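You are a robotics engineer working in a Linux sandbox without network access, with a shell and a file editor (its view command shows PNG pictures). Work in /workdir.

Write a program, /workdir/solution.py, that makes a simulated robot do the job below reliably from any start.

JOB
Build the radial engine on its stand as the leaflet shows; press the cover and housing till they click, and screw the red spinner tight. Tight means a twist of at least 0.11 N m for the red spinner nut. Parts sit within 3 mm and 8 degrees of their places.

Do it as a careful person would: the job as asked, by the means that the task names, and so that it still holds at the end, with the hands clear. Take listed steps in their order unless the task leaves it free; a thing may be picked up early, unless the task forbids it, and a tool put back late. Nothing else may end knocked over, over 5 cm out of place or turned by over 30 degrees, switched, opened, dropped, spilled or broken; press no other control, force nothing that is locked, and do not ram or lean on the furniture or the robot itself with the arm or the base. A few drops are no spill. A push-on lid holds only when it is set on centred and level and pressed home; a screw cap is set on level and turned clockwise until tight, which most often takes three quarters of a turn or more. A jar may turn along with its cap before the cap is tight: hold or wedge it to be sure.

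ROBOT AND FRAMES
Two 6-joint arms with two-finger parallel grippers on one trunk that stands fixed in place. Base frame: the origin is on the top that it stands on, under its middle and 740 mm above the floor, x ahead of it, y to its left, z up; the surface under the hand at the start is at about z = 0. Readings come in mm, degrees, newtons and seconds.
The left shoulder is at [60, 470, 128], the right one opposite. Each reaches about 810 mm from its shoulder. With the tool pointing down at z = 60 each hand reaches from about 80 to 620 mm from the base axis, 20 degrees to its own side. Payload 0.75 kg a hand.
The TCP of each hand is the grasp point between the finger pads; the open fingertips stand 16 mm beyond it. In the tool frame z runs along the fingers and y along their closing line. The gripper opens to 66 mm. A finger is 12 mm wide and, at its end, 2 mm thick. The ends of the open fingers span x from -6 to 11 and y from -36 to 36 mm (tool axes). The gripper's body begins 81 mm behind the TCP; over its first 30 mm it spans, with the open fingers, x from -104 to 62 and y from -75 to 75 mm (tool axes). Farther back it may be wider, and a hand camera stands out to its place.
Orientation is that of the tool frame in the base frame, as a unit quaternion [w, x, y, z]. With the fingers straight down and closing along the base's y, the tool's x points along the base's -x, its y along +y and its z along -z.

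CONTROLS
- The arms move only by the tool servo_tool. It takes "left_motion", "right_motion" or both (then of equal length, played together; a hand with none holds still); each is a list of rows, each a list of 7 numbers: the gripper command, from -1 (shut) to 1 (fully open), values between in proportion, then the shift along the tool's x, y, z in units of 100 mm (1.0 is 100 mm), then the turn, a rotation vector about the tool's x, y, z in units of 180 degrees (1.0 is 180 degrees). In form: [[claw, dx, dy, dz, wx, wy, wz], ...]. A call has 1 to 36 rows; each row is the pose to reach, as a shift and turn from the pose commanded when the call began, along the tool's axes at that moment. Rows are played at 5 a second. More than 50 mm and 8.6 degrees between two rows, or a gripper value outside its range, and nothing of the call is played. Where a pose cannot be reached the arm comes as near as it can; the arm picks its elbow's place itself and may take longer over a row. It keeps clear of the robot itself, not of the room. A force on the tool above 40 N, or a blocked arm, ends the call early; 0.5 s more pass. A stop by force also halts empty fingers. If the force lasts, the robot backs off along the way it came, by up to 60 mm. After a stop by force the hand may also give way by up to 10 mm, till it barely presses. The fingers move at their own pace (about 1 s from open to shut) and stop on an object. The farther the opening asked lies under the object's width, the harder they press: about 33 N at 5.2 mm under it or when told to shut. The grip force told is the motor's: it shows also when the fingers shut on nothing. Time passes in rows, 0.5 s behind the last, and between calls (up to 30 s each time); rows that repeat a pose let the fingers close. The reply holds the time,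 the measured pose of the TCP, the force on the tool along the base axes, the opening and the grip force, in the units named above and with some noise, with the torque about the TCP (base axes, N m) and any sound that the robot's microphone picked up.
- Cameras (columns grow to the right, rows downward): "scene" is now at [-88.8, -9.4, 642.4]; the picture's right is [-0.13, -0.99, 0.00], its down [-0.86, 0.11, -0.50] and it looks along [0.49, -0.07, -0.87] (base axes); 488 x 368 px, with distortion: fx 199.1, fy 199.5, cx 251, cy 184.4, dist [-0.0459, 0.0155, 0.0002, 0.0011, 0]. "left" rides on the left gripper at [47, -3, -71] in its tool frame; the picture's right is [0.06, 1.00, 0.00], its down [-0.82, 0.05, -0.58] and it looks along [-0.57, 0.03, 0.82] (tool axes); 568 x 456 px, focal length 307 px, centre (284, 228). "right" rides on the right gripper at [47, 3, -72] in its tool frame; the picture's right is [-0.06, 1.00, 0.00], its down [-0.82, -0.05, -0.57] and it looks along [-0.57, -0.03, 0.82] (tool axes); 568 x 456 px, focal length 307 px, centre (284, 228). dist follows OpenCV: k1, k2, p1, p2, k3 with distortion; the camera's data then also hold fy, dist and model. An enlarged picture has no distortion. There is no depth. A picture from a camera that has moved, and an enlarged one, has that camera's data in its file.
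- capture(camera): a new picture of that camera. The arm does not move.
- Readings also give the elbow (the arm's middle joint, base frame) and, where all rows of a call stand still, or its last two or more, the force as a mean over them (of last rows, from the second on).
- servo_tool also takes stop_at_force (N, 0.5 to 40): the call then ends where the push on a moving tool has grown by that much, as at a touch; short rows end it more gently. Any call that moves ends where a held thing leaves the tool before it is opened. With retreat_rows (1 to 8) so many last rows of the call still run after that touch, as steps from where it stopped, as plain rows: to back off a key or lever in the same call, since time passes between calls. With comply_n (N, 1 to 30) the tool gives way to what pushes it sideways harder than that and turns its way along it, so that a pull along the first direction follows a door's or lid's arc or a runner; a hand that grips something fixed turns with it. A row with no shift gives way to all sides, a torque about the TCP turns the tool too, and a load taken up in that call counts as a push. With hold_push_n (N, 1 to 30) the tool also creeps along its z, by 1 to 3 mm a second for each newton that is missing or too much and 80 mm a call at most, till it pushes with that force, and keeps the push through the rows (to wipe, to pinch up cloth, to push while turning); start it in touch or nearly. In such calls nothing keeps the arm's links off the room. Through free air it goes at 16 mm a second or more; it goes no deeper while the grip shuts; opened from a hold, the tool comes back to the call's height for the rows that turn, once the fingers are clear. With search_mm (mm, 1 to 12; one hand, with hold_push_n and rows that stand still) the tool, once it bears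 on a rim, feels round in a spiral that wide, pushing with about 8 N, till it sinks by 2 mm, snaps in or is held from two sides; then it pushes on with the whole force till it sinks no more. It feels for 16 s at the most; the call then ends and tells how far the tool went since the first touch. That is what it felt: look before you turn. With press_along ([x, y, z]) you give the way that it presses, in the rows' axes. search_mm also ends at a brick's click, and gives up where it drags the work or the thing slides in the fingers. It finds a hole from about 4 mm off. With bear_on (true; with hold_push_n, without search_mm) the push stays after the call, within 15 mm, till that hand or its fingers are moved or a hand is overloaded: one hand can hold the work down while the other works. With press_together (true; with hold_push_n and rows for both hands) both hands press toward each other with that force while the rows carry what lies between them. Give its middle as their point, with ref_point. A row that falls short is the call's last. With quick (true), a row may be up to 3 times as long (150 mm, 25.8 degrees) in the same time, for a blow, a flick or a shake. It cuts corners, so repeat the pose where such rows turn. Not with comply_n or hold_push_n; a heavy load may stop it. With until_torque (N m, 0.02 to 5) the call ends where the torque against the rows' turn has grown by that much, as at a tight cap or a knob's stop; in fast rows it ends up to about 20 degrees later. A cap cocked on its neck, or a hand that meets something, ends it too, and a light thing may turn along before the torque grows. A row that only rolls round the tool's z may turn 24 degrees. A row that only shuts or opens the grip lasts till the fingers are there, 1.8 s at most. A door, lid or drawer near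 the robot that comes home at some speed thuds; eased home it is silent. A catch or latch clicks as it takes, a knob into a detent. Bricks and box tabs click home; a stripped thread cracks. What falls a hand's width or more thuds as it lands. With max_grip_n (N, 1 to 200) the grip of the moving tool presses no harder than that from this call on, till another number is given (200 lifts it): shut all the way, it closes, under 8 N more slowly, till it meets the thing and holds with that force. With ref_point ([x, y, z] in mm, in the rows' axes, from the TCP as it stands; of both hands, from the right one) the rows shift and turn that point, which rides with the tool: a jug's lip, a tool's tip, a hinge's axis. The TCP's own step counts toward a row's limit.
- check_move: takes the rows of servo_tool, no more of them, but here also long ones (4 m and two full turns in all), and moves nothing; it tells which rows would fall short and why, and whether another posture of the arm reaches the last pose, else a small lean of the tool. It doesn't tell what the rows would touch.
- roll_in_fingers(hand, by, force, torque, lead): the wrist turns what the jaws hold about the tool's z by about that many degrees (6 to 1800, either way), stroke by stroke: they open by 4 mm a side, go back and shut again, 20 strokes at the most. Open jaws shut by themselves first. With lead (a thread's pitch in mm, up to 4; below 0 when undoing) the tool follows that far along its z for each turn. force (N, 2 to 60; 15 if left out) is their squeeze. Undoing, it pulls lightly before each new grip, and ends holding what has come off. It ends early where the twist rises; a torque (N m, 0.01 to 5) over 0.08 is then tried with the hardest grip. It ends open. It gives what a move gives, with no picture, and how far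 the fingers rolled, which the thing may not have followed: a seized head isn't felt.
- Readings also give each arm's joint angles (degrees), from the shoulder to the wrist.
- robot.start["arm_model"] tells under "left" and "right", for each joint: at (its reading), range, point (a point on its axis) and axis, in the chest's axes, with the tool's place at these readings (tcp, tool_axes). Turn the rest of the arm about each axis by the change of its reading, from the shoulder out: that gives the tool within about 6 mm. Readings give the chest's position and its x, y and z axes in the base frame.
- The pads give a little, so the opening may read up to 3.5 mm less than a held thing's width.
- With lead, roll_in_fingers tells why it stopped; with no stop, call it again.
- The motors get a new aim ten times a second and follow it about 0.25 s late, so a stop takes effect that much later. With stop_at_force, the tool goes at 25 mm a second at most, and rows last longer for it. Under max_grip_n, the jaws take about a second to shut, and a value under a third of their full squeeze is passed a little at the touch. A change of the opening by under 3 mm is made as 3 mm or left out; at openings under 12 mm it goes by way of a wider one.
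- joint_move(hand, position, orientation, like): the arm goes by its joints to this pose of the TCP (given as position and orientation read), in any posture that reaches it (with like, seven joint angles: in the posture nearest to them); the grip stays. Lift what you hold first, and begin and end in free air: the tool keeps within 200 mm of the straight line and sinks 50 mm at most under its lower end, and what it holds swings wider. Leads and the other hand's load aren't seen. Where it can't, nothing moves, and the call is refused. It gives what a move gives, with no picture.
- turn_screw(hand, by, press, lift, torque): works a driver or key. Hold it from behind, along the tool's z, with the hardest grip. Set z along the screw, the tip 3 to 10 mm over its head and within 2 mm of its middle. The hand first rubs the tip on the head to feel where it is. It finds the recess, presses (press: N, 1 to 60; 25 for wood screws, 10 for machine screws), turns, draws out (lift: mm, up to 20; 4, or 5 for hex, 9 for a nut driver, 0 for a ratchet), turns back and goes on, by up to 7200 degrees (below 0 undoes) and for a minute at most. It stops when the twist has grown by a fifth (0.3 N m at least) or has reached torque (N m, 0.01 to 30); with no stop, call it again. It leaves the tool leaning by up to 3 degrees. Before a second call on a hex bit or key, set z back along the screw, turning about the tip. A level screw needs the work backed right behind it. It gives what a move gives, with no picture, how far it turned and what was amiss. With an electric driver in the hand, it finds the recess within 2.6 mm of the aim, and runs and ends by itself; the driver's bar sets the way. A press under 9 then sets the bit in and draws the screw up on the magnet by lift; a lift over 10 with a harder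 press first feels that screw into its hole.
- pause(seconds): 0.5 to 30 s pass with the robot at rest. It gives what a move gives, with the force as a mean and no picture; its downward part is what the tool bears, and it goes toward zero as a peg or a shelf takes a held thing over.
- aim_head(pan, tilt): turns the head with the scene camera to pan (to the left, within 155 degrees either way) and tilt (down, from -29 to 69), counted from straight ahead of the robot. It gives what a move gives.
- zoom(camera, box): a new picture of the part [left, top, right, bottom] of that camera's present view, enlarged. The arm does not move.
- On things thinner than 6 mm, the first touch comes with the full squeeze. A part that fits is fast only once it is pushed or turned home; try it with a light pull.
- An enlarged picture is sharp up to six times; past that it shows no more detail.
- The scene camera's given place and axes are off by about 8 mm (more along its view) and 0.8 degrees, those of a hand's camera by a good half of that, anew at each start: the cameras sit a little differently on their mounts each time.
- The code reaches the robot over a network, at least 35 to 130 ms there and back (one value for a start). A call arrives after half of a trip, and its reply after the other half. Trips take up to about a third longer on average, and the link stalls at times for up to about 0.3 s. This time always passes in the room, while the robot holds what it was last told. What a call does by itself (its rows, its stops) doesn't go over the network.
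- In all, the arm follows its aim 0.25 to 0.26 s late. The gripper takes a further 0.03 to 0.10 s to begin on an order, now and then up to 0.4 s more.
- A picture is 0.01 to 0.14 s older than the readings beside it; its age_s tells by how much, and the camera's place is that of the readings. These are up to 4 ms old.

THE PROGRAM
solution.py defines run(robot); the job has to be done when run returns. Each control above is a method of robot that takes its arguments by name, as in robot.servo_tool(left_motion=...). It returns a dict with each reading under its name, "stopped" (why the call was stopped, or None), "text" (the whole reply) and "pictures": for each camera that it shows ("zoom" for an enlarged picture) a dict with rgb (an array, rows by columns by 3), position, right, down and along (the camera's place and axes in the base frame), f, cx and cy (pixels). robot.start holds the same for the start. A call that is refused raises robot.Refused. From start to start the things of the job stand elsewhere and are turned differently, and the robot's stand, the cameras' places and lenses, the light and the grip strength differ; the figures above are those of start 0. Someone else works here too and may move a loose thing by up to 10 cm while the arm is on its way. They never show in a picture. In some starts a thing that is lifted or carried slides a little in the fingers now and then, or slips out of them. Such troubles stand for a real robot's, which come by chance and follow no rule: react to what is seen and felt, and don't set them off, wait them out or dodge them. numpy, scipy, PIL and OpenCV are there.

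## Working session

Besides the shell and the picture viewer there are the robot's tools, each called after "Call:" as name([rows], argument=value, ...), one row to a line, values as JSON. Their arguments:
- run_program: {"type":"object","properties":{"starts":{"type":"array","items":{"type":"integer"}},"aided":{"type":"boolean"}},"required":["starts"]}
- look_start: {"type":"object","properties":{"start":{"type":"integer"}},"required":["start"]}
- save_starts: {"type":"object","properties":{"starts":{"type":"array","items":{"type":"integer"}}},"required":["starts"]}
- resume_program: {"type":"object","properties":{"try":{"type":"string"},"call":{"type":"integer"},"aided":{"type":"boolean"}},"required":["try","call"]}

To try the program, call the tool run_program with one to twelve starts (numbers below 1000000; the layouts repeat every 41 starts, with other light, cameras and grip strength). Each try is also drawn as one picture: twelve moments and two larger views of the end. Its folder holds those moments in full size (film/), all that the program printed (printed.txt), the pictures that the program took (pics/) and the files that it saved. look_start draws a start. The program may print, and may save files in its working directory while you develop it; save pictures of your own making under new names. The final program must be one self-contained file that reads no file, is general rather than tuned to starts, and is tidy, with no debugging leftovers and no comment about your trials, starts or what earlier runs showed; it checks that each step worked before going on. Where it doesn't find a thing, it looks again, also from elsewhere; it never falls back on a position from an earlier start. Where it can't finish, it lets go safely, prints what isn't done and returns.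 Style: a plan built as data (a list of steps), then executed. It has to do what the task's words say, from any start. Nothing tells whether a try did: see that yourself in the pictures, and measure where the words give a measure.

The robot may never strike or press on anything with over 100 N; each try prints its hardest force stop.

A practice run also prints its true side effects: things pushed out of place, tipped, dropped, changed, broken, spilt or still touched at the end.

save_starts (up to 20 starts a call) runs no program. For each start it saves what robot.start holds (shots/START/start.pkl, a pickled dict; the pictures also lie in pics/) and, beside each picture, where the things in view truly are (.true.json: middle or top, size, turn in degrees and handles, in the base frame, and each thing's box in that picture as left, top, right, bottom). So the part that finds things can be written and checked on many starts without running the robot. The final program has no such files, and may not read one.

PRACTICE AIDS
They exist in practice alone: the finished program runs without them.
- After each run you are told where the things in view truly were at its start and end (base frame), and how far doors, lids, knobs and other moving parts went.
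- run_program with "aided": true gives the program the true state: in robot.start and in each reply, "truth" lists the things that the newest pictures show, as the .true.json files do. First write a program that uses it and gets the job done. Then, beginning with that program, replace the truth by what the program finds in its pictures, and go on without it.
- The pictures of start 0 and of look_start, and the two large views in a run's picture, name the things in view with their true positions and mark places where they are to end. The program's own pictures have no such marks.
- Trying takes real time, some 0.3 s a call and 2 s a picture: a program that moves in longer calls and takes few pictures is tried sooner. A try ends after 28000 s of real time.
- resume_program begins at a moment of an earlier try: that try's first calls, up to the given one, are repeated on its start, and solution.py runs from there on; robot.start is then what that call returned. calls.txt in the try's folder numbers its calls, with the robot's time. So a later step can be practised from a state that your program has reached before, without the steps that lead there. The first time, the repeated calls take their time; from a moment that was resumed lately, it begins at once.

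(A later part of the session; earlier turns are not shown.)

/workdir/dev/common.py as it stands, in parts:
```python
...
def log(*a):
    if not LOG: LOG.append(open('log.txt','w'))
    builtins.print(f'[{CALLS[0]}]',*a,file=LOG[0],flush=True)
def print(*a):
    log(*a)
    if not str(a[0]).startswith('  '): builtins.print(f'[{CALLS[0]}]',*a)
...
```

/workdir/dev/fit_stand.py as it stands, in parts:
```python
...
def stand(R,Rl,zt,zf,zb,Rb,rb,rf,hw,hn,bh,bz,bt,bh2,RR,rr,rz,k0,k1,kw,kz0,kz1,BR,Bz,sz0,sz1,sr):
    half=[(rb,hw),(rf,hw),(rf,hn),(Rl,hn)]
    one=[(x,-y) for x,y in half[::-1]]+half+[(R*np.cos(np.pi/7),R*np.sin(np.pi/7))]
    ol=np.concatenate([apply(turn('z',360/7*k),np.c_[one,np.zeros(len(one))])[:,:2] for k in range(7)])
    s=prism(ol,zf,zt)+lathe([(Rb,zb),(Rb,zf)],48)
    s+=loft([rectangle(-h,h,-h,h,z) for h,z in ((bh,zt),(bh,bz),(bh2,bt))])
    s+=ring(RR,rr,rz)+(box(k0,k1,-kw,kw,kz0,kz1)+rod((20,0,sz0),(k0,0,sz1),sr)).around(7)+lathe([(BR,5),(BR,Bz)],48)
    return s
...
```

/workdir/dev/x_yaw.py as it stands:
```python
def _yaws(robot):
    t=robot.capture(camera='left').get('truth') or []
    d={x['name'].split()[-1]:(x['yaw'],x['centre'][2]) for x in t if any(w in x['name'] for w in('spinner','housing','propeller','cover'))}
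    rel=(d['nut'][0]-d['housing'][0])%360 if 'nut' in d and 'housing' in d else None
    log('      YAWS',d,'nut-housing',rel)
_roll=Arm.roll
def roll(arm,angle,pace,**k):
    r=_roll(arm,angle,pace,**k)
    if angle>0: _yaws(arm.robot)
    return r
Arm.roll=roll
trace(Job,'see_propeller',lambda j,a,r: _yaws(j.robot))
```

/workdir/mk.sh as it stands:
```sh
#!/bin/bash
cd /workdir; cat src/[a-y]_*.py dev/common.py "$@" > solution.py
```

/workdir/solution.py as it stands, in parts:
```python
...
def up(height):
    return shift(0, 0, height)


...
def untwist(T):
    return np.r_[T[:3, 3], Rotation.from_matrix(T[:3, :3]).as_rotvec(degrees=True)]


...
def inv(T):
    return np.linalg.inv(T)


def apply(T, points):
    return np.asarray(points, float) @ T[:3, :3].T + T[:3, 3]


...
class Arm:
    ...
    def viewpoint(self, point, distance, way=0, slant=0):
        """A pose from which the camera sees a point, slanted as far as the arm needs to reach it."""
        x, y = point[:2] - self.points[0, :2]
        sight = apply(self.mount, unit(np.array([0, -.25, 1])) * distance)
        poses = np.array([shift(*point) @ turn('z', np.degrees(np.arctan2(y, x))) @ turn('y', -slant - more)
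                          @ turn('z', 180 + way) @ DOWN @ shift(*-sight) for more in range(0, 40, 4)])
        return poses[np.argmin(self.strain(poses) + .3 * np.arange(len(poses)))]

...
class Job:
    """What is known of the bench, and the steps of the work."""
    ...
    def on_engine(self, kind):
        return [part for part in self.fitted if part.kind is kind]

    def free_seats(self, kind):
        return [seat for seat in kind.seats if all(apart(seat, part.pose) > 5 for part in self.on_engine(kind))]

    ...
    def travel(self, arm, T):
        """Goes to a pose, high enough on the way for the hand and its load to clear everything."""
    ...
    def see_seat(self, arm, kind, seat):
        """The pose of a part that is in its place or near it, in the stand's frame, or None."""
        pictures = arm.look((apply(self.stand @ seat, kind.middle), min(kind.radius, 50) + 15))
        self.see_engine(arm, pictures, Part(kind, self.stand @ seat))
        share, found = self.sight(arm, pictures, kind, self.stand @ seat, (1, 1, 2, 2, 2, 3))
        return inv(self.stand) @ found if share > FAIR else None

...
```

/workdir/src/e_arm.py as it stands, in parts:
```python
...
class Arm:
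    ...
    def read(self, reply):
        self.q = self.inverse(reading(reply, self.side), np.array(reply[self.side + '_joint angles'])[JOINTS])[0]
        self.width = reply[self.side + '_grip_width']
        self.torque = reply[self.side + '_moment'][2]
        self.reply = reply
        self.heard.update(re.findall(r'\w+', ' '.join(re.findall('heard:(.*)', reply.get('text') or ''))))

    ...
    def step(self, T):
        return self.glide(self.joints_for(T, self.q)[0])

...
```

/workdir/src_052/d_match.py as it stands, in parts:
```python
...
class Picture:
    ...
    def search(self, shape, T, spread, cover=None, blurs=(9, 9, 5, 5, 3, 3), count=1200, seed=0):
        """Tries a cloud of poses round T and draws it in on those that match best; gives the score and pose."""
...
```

```bash
cd /workdir && for r in 058 059; do echo == $r; grep -v 'see_load\|see_engine\|see_both\|home_in\|   true\|grip\| gear\|cover\|housing\|propeller\|spinner' runs/${r}_start449/log.txt | cut -c1-170 | head -60; done
```

```text
== 058
[274]    held [  6.34  -1.02   2.64  -5.89 -29.73   1.59] 20.1
[274]    both: stand [379.3    4.83  -0.91  -0.05  -0.23  -1.66] rel [-0.01  0.08  9.99  0.96  3.2   0.19]
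[274] STEP rest t 0.0 real 34
[275] Trouble: the cylinder has turned in the fingers.
[275] failed: rest
[275] STEP unload t 323.4 real 36
[283]    sink [10.] [-2.3  2.7  9.6] load z 7.1
[287] put down cylinder [252.8  100.61   5.     0.     0.    57.93]
[287] STEP open_hands t 336.2 real 49
[291] STEP find the stand and the parts t 340.1 real 52
[303]    found all stand [379.03   5.02   0.     0.     0.    -1.68]
[303]        cylinder [254. 100.   5.   0.   0.  60.]
[303]        cylinder [513.  44.   5.  -0.  -0. -90.]
[303] STEP review t 346.6 real 62
[303] STEP look for hidden parts t 346.6 real 62
[303] STEP fit cylinder 6 t 346.6 real 62
[303]   CHOOSE cylinder [253.57  99.88   5.     0.     0.    60.22] seat -51 left grasp 180 18
[306]       locate cylinder 0.73
[306]   CHOOSE cylinder [253.77 101.57   5.3   -0.09  -0.04  59.21] seat -51 left grasp 180 18
[314]    held [ -2.68   0.04   4.82 -27.88  -0.24 177.63] 20.5
[321]    held [ -2.57   0.03   4.79 -27.95  -0.18 177.62] 20.5
[321]    both: stand [379.43   5.19   0.72   0.42   0.36  -1.77] rel [-1.04 -0.16 30.04  0.29 -0.31  0.08]
[329]    lined up [ 0.09 -0.03  3.49 -0.1  -0.75 -0.1 ]
[330]    sink [7.5] [-7.9  8.6  1. ] load z 61.6
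[332]    held [ -2.47   0.03   4.73 -28.35  -0.18 177.49] 20.5
[332]    both: stand [379.68   5.04   0.24   0.35   0.29  -1.58] rel [-0.59  0.24 17.13  0.1   0.47 -0.29]
[335]    held [ -2.58   0.05   4.76 -27.96  -0.3  177.52] 20.5
[335]    both: stand [379.76   5.08   0.46   0.39   0.25  -1.63] rel [ 0.14  0.27 -0.   -0.04 -0.04 -0.27]
[341]       see_seat cylinder 0.80
[341]    seat [-0.01 -0.01  0.31 -0.11 -0.09 -0.49]
[341] STEP fit cylinder 7 t 383.9 real 101
[341]   CHOOSE cylinder [512.57  44.21   5.    -0.    -0.   -90.1 ] seat 0 left grasp 180 18
[344]       locate cylinder 0.78
[344]   CHOOSE cylinder [513.14  43.31   5.63   0.04   0.47 -83.75] seat 0 left grasp 180 18
[356]    held [  -3.87    0.02    4.26   27.72    0.14 -177.82] 20.5
[363]    held [ -3.82   0.03   4.26 -27.79  -0.09 177.82] 20.5
[363]    both: stand [379.41   4.82   1.66  -0.16   0.55  -2.12] rel [ 0.35 -0.23 28.41  0.27 -0.4   0.45]
[365]    lined up [ 0.13 -0.69  4.3  -0.35 -0.17 -0.01]
[366]    sink [8.3] [-7.4 10.2  0. ] load z 60.4
[368]    held [ -3.72   0.03   4.21 -27.93  -0.01 177.79] 20.5
[368]    both: stand [380.14   4.83   0.51   0.09   0.4   -1.73] rel [-0.4   0.28 15.6   0.37  0.54 -0.36]
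[371]    held [ -3.67   0.02   4.15 -27.63  -0.16 177.77] 20.5
[371]    both: stand [380.41   4.99   0.43   0.09   0.26  -1.72] rel [-0.05  0.09  0.4   0.33  0.29 -0.12]
[377]       see_seat cylinder 0.78
[377]    seat [ 0.29 -0.23 -0.04  0.13 -0.26 -0.23]
[379] 7
== 059
[272] STEP unload t 0.0 real 8
[272] STEP open_hands t 0.0 real 8
[276] STEP find the stand and the parts t 330.9 real 11
[288]    found {'cylinder': 1} stand [379.02   5.05   0.     0.     0.    -1.71]
[288]        cylinder [ 517.   42.    5.   -0.   -0. -100.]
[288] STEP review t 339.4 real 22
[291]       see_seat cylinder 0.81
[291]    seat [-0.75  0.09  7.44  0.24  2.74 -0.17]
[294]       see_seat cylinder 0.79
[294]    seat [-0.43 -0.3   7.    0.24  2.61  0.07]
[294] STEP look for hidden parts t 352.0 real 31
[294] STEP fit cylinder 6 t 352.0 real 31
[294]   CHOOSE cylinder [441.69   2.7   51.98   0.08   2.86  -1.63] seat 0 left grasp 180 18
[297]       locate cylinder 0.78
[297]   CHOOSE cylinder [441.74   2.65  52.     0.23   2.93  -1.67] seat 0 left grasp 180 18
[305]    held [ -3.57   0.07   4.08 -27.12  -0.72 177.66] 20.5
[312]    held [ -3.56   0.08   4.07 -27.11  -0.76 177.64] 20.5
[312]    both: stand [379.86   4.84   1.46  -0.1    0.58  -2.13] rel [-1.03  0.19 29.46 -0.16 -0.04  0.82]
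[320]    lined up [-0.03 -0.28  4.85 -0.23 -0.15 -0.13]
[321]    sink [8.8] [ 0.3 -2.7  3.5] load z 62.1
[323]    held [ -3.42   0.07   4.02 -27.54  -0.68 177.55] 20.5
[323]    both: stand [379.97   5.     0.62  -0.07   0.4   -1.72] rel [-0.08  0.21 17.18  0.27  0.55 -0.68]
[326]    held [ -3.44   0.05   4.01 -27.43  -0.53 177.57] 20.5
[326]    both: stand [380.04   5.21   0.61   0.11   0.32  -1.77] rel [-0.07  0.21  0.29  0.15  0.23 -0.56]
[332]       see_seat cylinder 0.79
[332]    seat [ 0.46 -0.29 -0.28  0.01 -0.29 -0.56]
[332] STEP fit cylinder 7 t 381.4 real 65
[332]   CHOOSE cylinder [ 516.53   42.35    5.     -0.     -0.   -100.29] seat -51 left grasp 180 18
[335]       locate cylinder 0.77
[335]   CHOOSE cylinder [513.37  43.62   5.31   0.12   0.28 -83.78] seat -51 left grasp 180 18
[338]       locate cylinder 0.67
[338]   CHOOSE cylinder [515.79  41.4    9.56   0.2   -0.47 -83.7 ] seat -51 left grasp 180 18
[348]    held [ -1.15   0.04   8.42 -28.62  -0.69 177.41] 20.5
[355]    held [ -1.12   0.04   8.42 -28.64  -0.67 177.4 ] 20.5
[355]    both: stand [379.49   4.73   0.57   0.22   0.34  -1.89] rel [-0.5   0.2  31.44 -0.23 -0.34  0.22]
[363]    lined up [ 0.25 -0.14  2.4   0.11 -0.19 -0.  ]
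[364]    sink [6.4] [-0.4 -0.4  2.9] load z 62.2
[366]    held [ -1.04   0.05   8.38 -28.84  -0.65 177.38] 20.5
[366]    both: stand [379.98   5.25   0.51   0.49   0.24  -1.83] rel [-0.36  0.31 17.4   0.02  0.25 -0.  ]
[369]    held [ -1.08   0.05   8.37 -28.52  -0.62 177.41] 20.5
[369]    both: stand [379.97   4.89   0.82   0.37   0.17  -1.9 ] rel [ 0.14  0.24  0.15  0.    0.02 -0.01]
[375]       see_seat cylinder 0.80
[375]    seat [-0.04  0.01  0.42 -0.12 -0.29 -0.26]
[377] 7
```

```bash
cd /workdir && python3 - <<'E'
import glob,re,collections
fs=[f for f in sorted(glob.glob('runs/0[345]*/printed.txt')) if int(f[5:8])>=35]
full=0; C=collections.Counter()
for f in fs:
    t=open(f).read()
    if 'engine is built' in t or 'Not done' in t:
        full+=1
        if int(f[5:8])>=47:
            for m in set(re.findall(r'Trouble: (.*)',t)): C[m]+=1
        if 'Not done' in t: print(f,'FAILED',re.findall(r'Trouble: (.*)',t)[-1:],re.findall(r'Not done: ([^;]*)',t))
print(full); 
for k,v in C.most_common(): print(v,k)
print()
for f in sorted(glob.glob('runs/0[2345]*/log.txt')):
    L=open(f).read().splitlines(); step=''
    for i,l in enumerate(L):
        if 'STEP' in l: step=l
        if 'left the tool' in l and 'screw' not in step and 'straight' not in step:
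            after=[x for x in L[i:i+80] if 'true' in x and int(x.split('tilt')[-1])>20][:1]
            print(f[5:-8],step.split('STEP')[1][:22],re.search(r'(servo_tool|joint_move).{0,28}',l)[0],[a[-70:] for a in after])
E
```

```text
runs/035_start18/printed.txt FAILED ['the spinner is not in its place.'] ['start the spinner on its thread']
runs/035_start41/printed.txt FAILED ['1.0606060606060606 is not a number from -1 to 1.'] ['screw the spinner tight']
runs/035_start44/printed.txt FAILED ['1.0666666666666669 is not a number from -1 to 1.'] ['screw the spinner tight']
runs/035_start49/printed.txt FAILED ['1.0787878787878786 is not a number from -1 to 1.'] ['screw the spinner tight']
runs/036_start18/printed.txt FAILED ['the propeller does not stay in its place.'] ['set the propeller straight']
runs/036_start83/printed.txt FAILED ['the propeller does not stay in its place.'] ['set the propeller straight']
runs/036_start87/printed.txt FAILED ['the propeller does not stay in its place.'] ['set the propeller straight']
runs/036_start88/printed.txt FAILED ['the propeller does not stay in its place.'] ['set the propeller straight']
runs/036_start92/printed.txt FAILED ['the propeller does not stay in its place.'] ['set the propeller straight']
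runs/036_start94/printed.txt FAILED ['the propeller does not stay in its place.'] ['set the propeller straight']
runs/036_start96/printed.txt FAILED ['the propeller does not stay in its place.'] ['set the propeller straight']
runs/038_start86/printed.txt FAILED ['the stand cannot be made out.'] ['screw the spinner tight']
runs/041_start174/printed.txt FAILED ['the spinner is not where it was.'] ['start the spinner on its thread']
runs/044_start249/printed.txt FAILED ['no hand gets at the spinner.'] ['up spinner\n[279] end t 344.4 real 313\n']
runs/044_start250/printed.txt FAILED ['the spinner is not where it was.'] ['up spinner\n[302] end t 380.4 real 342\n']
runs/050_start20/printed.txt FAILED ['the left arm does not reach there.'] ['screw the spinner tight']
runs/053_start35/printed.txt FAILED ['it found no way there; nothing moved.'] ['start the spinner on its thread']
runs/056_start449/printed.txt FAILED ['the cylinder is not where it was.'] ['fit cylinder 7']
170
8 the gear is not in the fingers.
7 the cylinder is not where it was.
5 it found no way there; nothing moved.
5 the cylinder has turned in the fingers.
5 the right arm stopped on its way.
4 the cover is not where it was.
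3 a catch has come open.
3 the stand cannot be made out.
2 the cylinder is not in the fingers.
1 the spinner has turned in the fingers.
1 no hand gets at the gear.
1 the gear is not where it was.
1 the gear does not find its way in.
1 the cover is not in the fingers.
1 the left arm does not reach there.
1 the housing is not where it was.
1 the spinner is not where it was.
1 the cylinder does not find its way in.
1 the gear has turned in the fingers.

041_start170  fit gear 1 t 489.8 re servo_tool SAYS ['stopped in row 9 (ri ['true planet gear [464.0, -419.0, 10.0] [19.0, 18.0, 13.0] 70.0 tilt 33']
042_start174  fit gear 3 t 438.5 re joint_move SAYS ['stopped (right hand) []
042_start212  fit gear 3 t 450.8 re servo_tool SAYS ['stopped in row 1 (ri []
042_start223  fit gear 4 t 598.0 re joint_move SAYS ['stopped (right hand) []
048_start299  set the housing on t  servo_tool SAYS ['heard: thud', 'stopp []
048_start328  set the housing on t  servo_tool SAYS ['stopped in row 4 (ri []
052_start72  fit gear 1 t 341.7 re servo_tool SAYS ['heard: thud', 'stopp []
055_start339  set the housing on t  servo_tool SAYS ['stopped in row 28 (r []
```

```bash
cd /workdir && for r in 048_start299 048_start328 055_start339; do echo == $r; grep -B8 -A22 'left the tool' runs/$r/log.txt | grep -v 'see_\|home_in' | cut -c1-190 | head -26; done; grep -l 'cylinder is not in the fingers\|cover is not in the' runs/0[345]*/log.txt | while read f; do echo $f; grep -B4 -A30 'cylinder is not in the fingers\|cover is not in the' $f | grep 'grip (0\|SAYS\|true.*\(cyl\|cover\).*tilt [1-9][0-9]'; done
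```

```text
== 048_start299
[499] STEP set the housing on t 633.3 real 1413
[499]   CHOOSE housing [ 439.59 -273.59    5.      0.      0.      0.01] seat 0 right grasp 0 -10
[502]       locate housing 0.95
[502]   CHOOSE housing [ 439.86 -274.16    6.64   -0.06   -0.27   -5.81] seat 0 right grasp 0 -10
[508]    grip (0,) 24.4
[512]    held [  0.78   0.05  32.14   0.57 -10.03   6.36] 24.4
[513]    servo_tool SAYS ['heard: thud', 'stopped in row 9 (right hand): the held thing left the tool; the commanded pose is now the measured one']
[513] Trouble: the right arm stopped on its way.
[513] failed: set the housing on
[513] STEP unload t 656.6 real 1433
[513] STEP open_hands t 656.6 real 1433
[515]    grip (10.0,) 10.0
[517] STEP find the stand and the parts t 660.4 real 1435
[529]    found all stand [382.2   14.32   0.     0.     0.    -0.42]
[529]        housing [449. -98.   5.   0.   0.   0.]
[529]        propeller [ 208. -255.    5.    0.    0.   64.]
[529]        spinner [242. -60.   5.   0.   0.  -0.]
[529]        true wooden propeller [197.0, -255.0, 12.0] [228.0, 26.0, 14.0] -116.0 tilt 0
[529]        true blue gear housing [437.0, -97.0, 37.0] [79.0, 79.0, 63.0] -77.0 tilt 0
[529]        true red spinner nut [230.0, -59.0, 21.0] [28.0, 28.0, 31.0] 25.0 tilt 0
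[529] STEP review t 669.2 real 1445
[529] STEP look for hidden parts t 669.2 real 1445
[529] STEP set the housing on t 669.2 real 1445
[529]   CHOOSE housing [449.23 -98.17   5.     0.     0.     0.09] seat 0 right grasp 90 -10
[532]       locate housing 0.95
[532]   CHOOSE housing [448.8  -98.95   6.61   0.09   0.04  -0.4 ] seat 0 right grasp 90 -10
== 048_start328
[513] STEP set the housing on t 690.6 real 1474
[513]   CHOOSE housing [ 489.02 -345.04    5.      0.      0.      0.  ] seat 0 right grasp 60 -10
[516]       locate housing 0.96
[516]   CHOOSE housing [ 490.21 -345.09    5.77    0.23    0.11    7.52] seat 0 right grasp 60 -10
[522]    grip (0,) 24.4
[526]    held [-0.01  0.01 32.83  4.55 -9.29 51.55] 24.4
[527]    servo_tool SAYS ['stopped in row 4 (right hand): the held thing left the tool; the commanded pose is now the measured one']
[527] Trouble: the right arm stopped on its way.
[527] failed: set the housing on
[527] STEP unload t 713.6 real 1492
[527] STEP open_hands t 713.6 real 1492
[529]    grip (10.0,) 10.1
[531] STEP find the stand and the parts t 717.8 real 1494
[543]    found all stand [379.86  21.66   0.     0.     0.    -0.41]
[543]        housing [ 488. -334.    5.    0.    0.   -0.]
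[543]        propeller [ 178. -302.    5.    0.    0.   12.]
[543]        spinner [265. -82.   5.   0.   0.   0.]
[543]        true wooden propeller [171.0, -311.0, 9.0] [228.0, 26.0, 14.0] -166.0 tilt 10
[543]        true blue gear housing [481.0, -340.0, 37.0] [79.0, 79.0, 63.0] 122.0 tilt 0
[543]        true red spinner nut [256.0, -90.0, 21.0] [28.0, 28.0, 31.0] 94.0 tilt 0
[543] STEP review t 723.1 real 1503
[543] STEP look for hidden parts t 723.1 real 1503
[543] STEP set the housing on t 723.1 real 1503
[543]   CHOOSE housing [ 488.34 -334.39    5.      0.      0.     -0.02] seat 0 right grasp 90 -10
[546]       locate housing 0.89
[546]   CHOOSE housing [ 487.47 -334.69    5.96    0.14    0.23   -9.71] seat 0 right grasp 90 -10
== 055_start339
[530] STEP set the housing on t 630.4 real 888
[530]   CHOOSE housing [ 412.65 -428.94    5.      0.      0.     -0.16] seat 0 right grasp 30 -10
[533]       locate housing 0.92
[533]   CHOOSE housing [ 413.82 -428.73    5.4     6.9    -0.07    0.4 ] seat 0 right grasp 30 -10
[539]    grip (0,) 24.4
[543]    held [-0.05  0.05 32.61  2.54 -9.75 28.98] 24.4
[544]    servo_tool SAYS ['stopped in row 28 (right hand): the held thing left the tool; the commanded pose is now the measured one']
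[544] Trouble: the right arm stopped on its way.
[544] failed: set the housing on
[544] STEP unload t 657.3 real 908
[544] STEP open_hands t 657.3 real 908
[546]    grip (10.0,) 10.0
[548] STEP find the stand and the parts t 661.1 real 910
[560]    found all stand [361.69   6.     0.     0.     0.    -0.79]
[560]        housing [ 447. -231.    5.    0.    0.   -0.]
[560]        propeller [169. -29.   5.   0.   0. 114.]
[560]        spinner [232. 447.   5.   0.   0.   0.]
[560]        true wooden propeller [180.0, -21.0, 10.0] [228.0, 26.0, 14.0] -67.0 tilt 15
[560]        true blue gear housing [459.0, -219.0, 37.0] [79.0, 79.0, 63.0] 179.0 tilt 0
[560]        true red spinner nut [236.0, 457.0, 18.0] [28.0, 28.0, 31.0] -75.0 tilt 13
[560] STEP review t 666.4 real 920
[560] STEP look for hidden parts t 666.4 real 920
[560] STEP set the housing on t 666.4 real 920
[560]   CHOOSE housing [ 446.83 -230.56    5.      0.      0.     -0.02] seat 0 right grasp 0 -10
[563]       locate housing 0.94
[563]   CHOOSE housing [ 446.66 -230.32    5.85   -0.12   -0.21   -7.93] seat 0 right grasp 0 -10
runs/036_start89/log.txt
[282]    grip (0,) 0.0
runs/041_start140/log.txt
[87]    grip (0,) 0.0
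[108]        true finned cylinder [533.0, 318.0, 15.0] [56.0, 22.0, 25.0] 99.0 tilt 18
runs/042_start208/log.txt
[233]    grip (0,) 0.0
runs/049_start330/log.txt
[160]    grip (0,) 0.0
runs/049_start344/log.txt
[326]    grip (0,) 0.0
[353]    grip (0,) 20.8
runs/056_start451/log.txt
[287]    grip (0,) 0.0
```

```bash
cd /workdir && cat > dev/x_empty.py <<'E'
_pick=Job.pick; _sight=Job.sight
def sight(job,*a):
    r=_sight(job,*a); LAST['sight']=r; return r
Job.sight=sight
def pick(job,kind):
    n=len(job.on_engine(kind))
    if (kind.name,n) not in LAST and n in (0,3,6):
        LAST[kind.name,n]=1; seat=job.free_seats(kind)[0]; arm=job.arms[0]
        for way in (0,70):
            job.travel(arm, arm.viewpoint(apply(job.stand @ seat, kind.middle), 170, way, 10))
            job.see_seat(arm, kind, seat @ up(kind.proud))
            log('EMPTY',kind.name,n,way,round(LAST['sight'][0],2),untwist(inv(job.stand@seat)@LAST['sight'][1]).round(1))
    return _pick(job,kind)
Job.pick=pick
E
./mk.sh dev/x_yaw.py dev/x_empty.py && python3 -m py_compile solution.py
```

```text
(no output)
```

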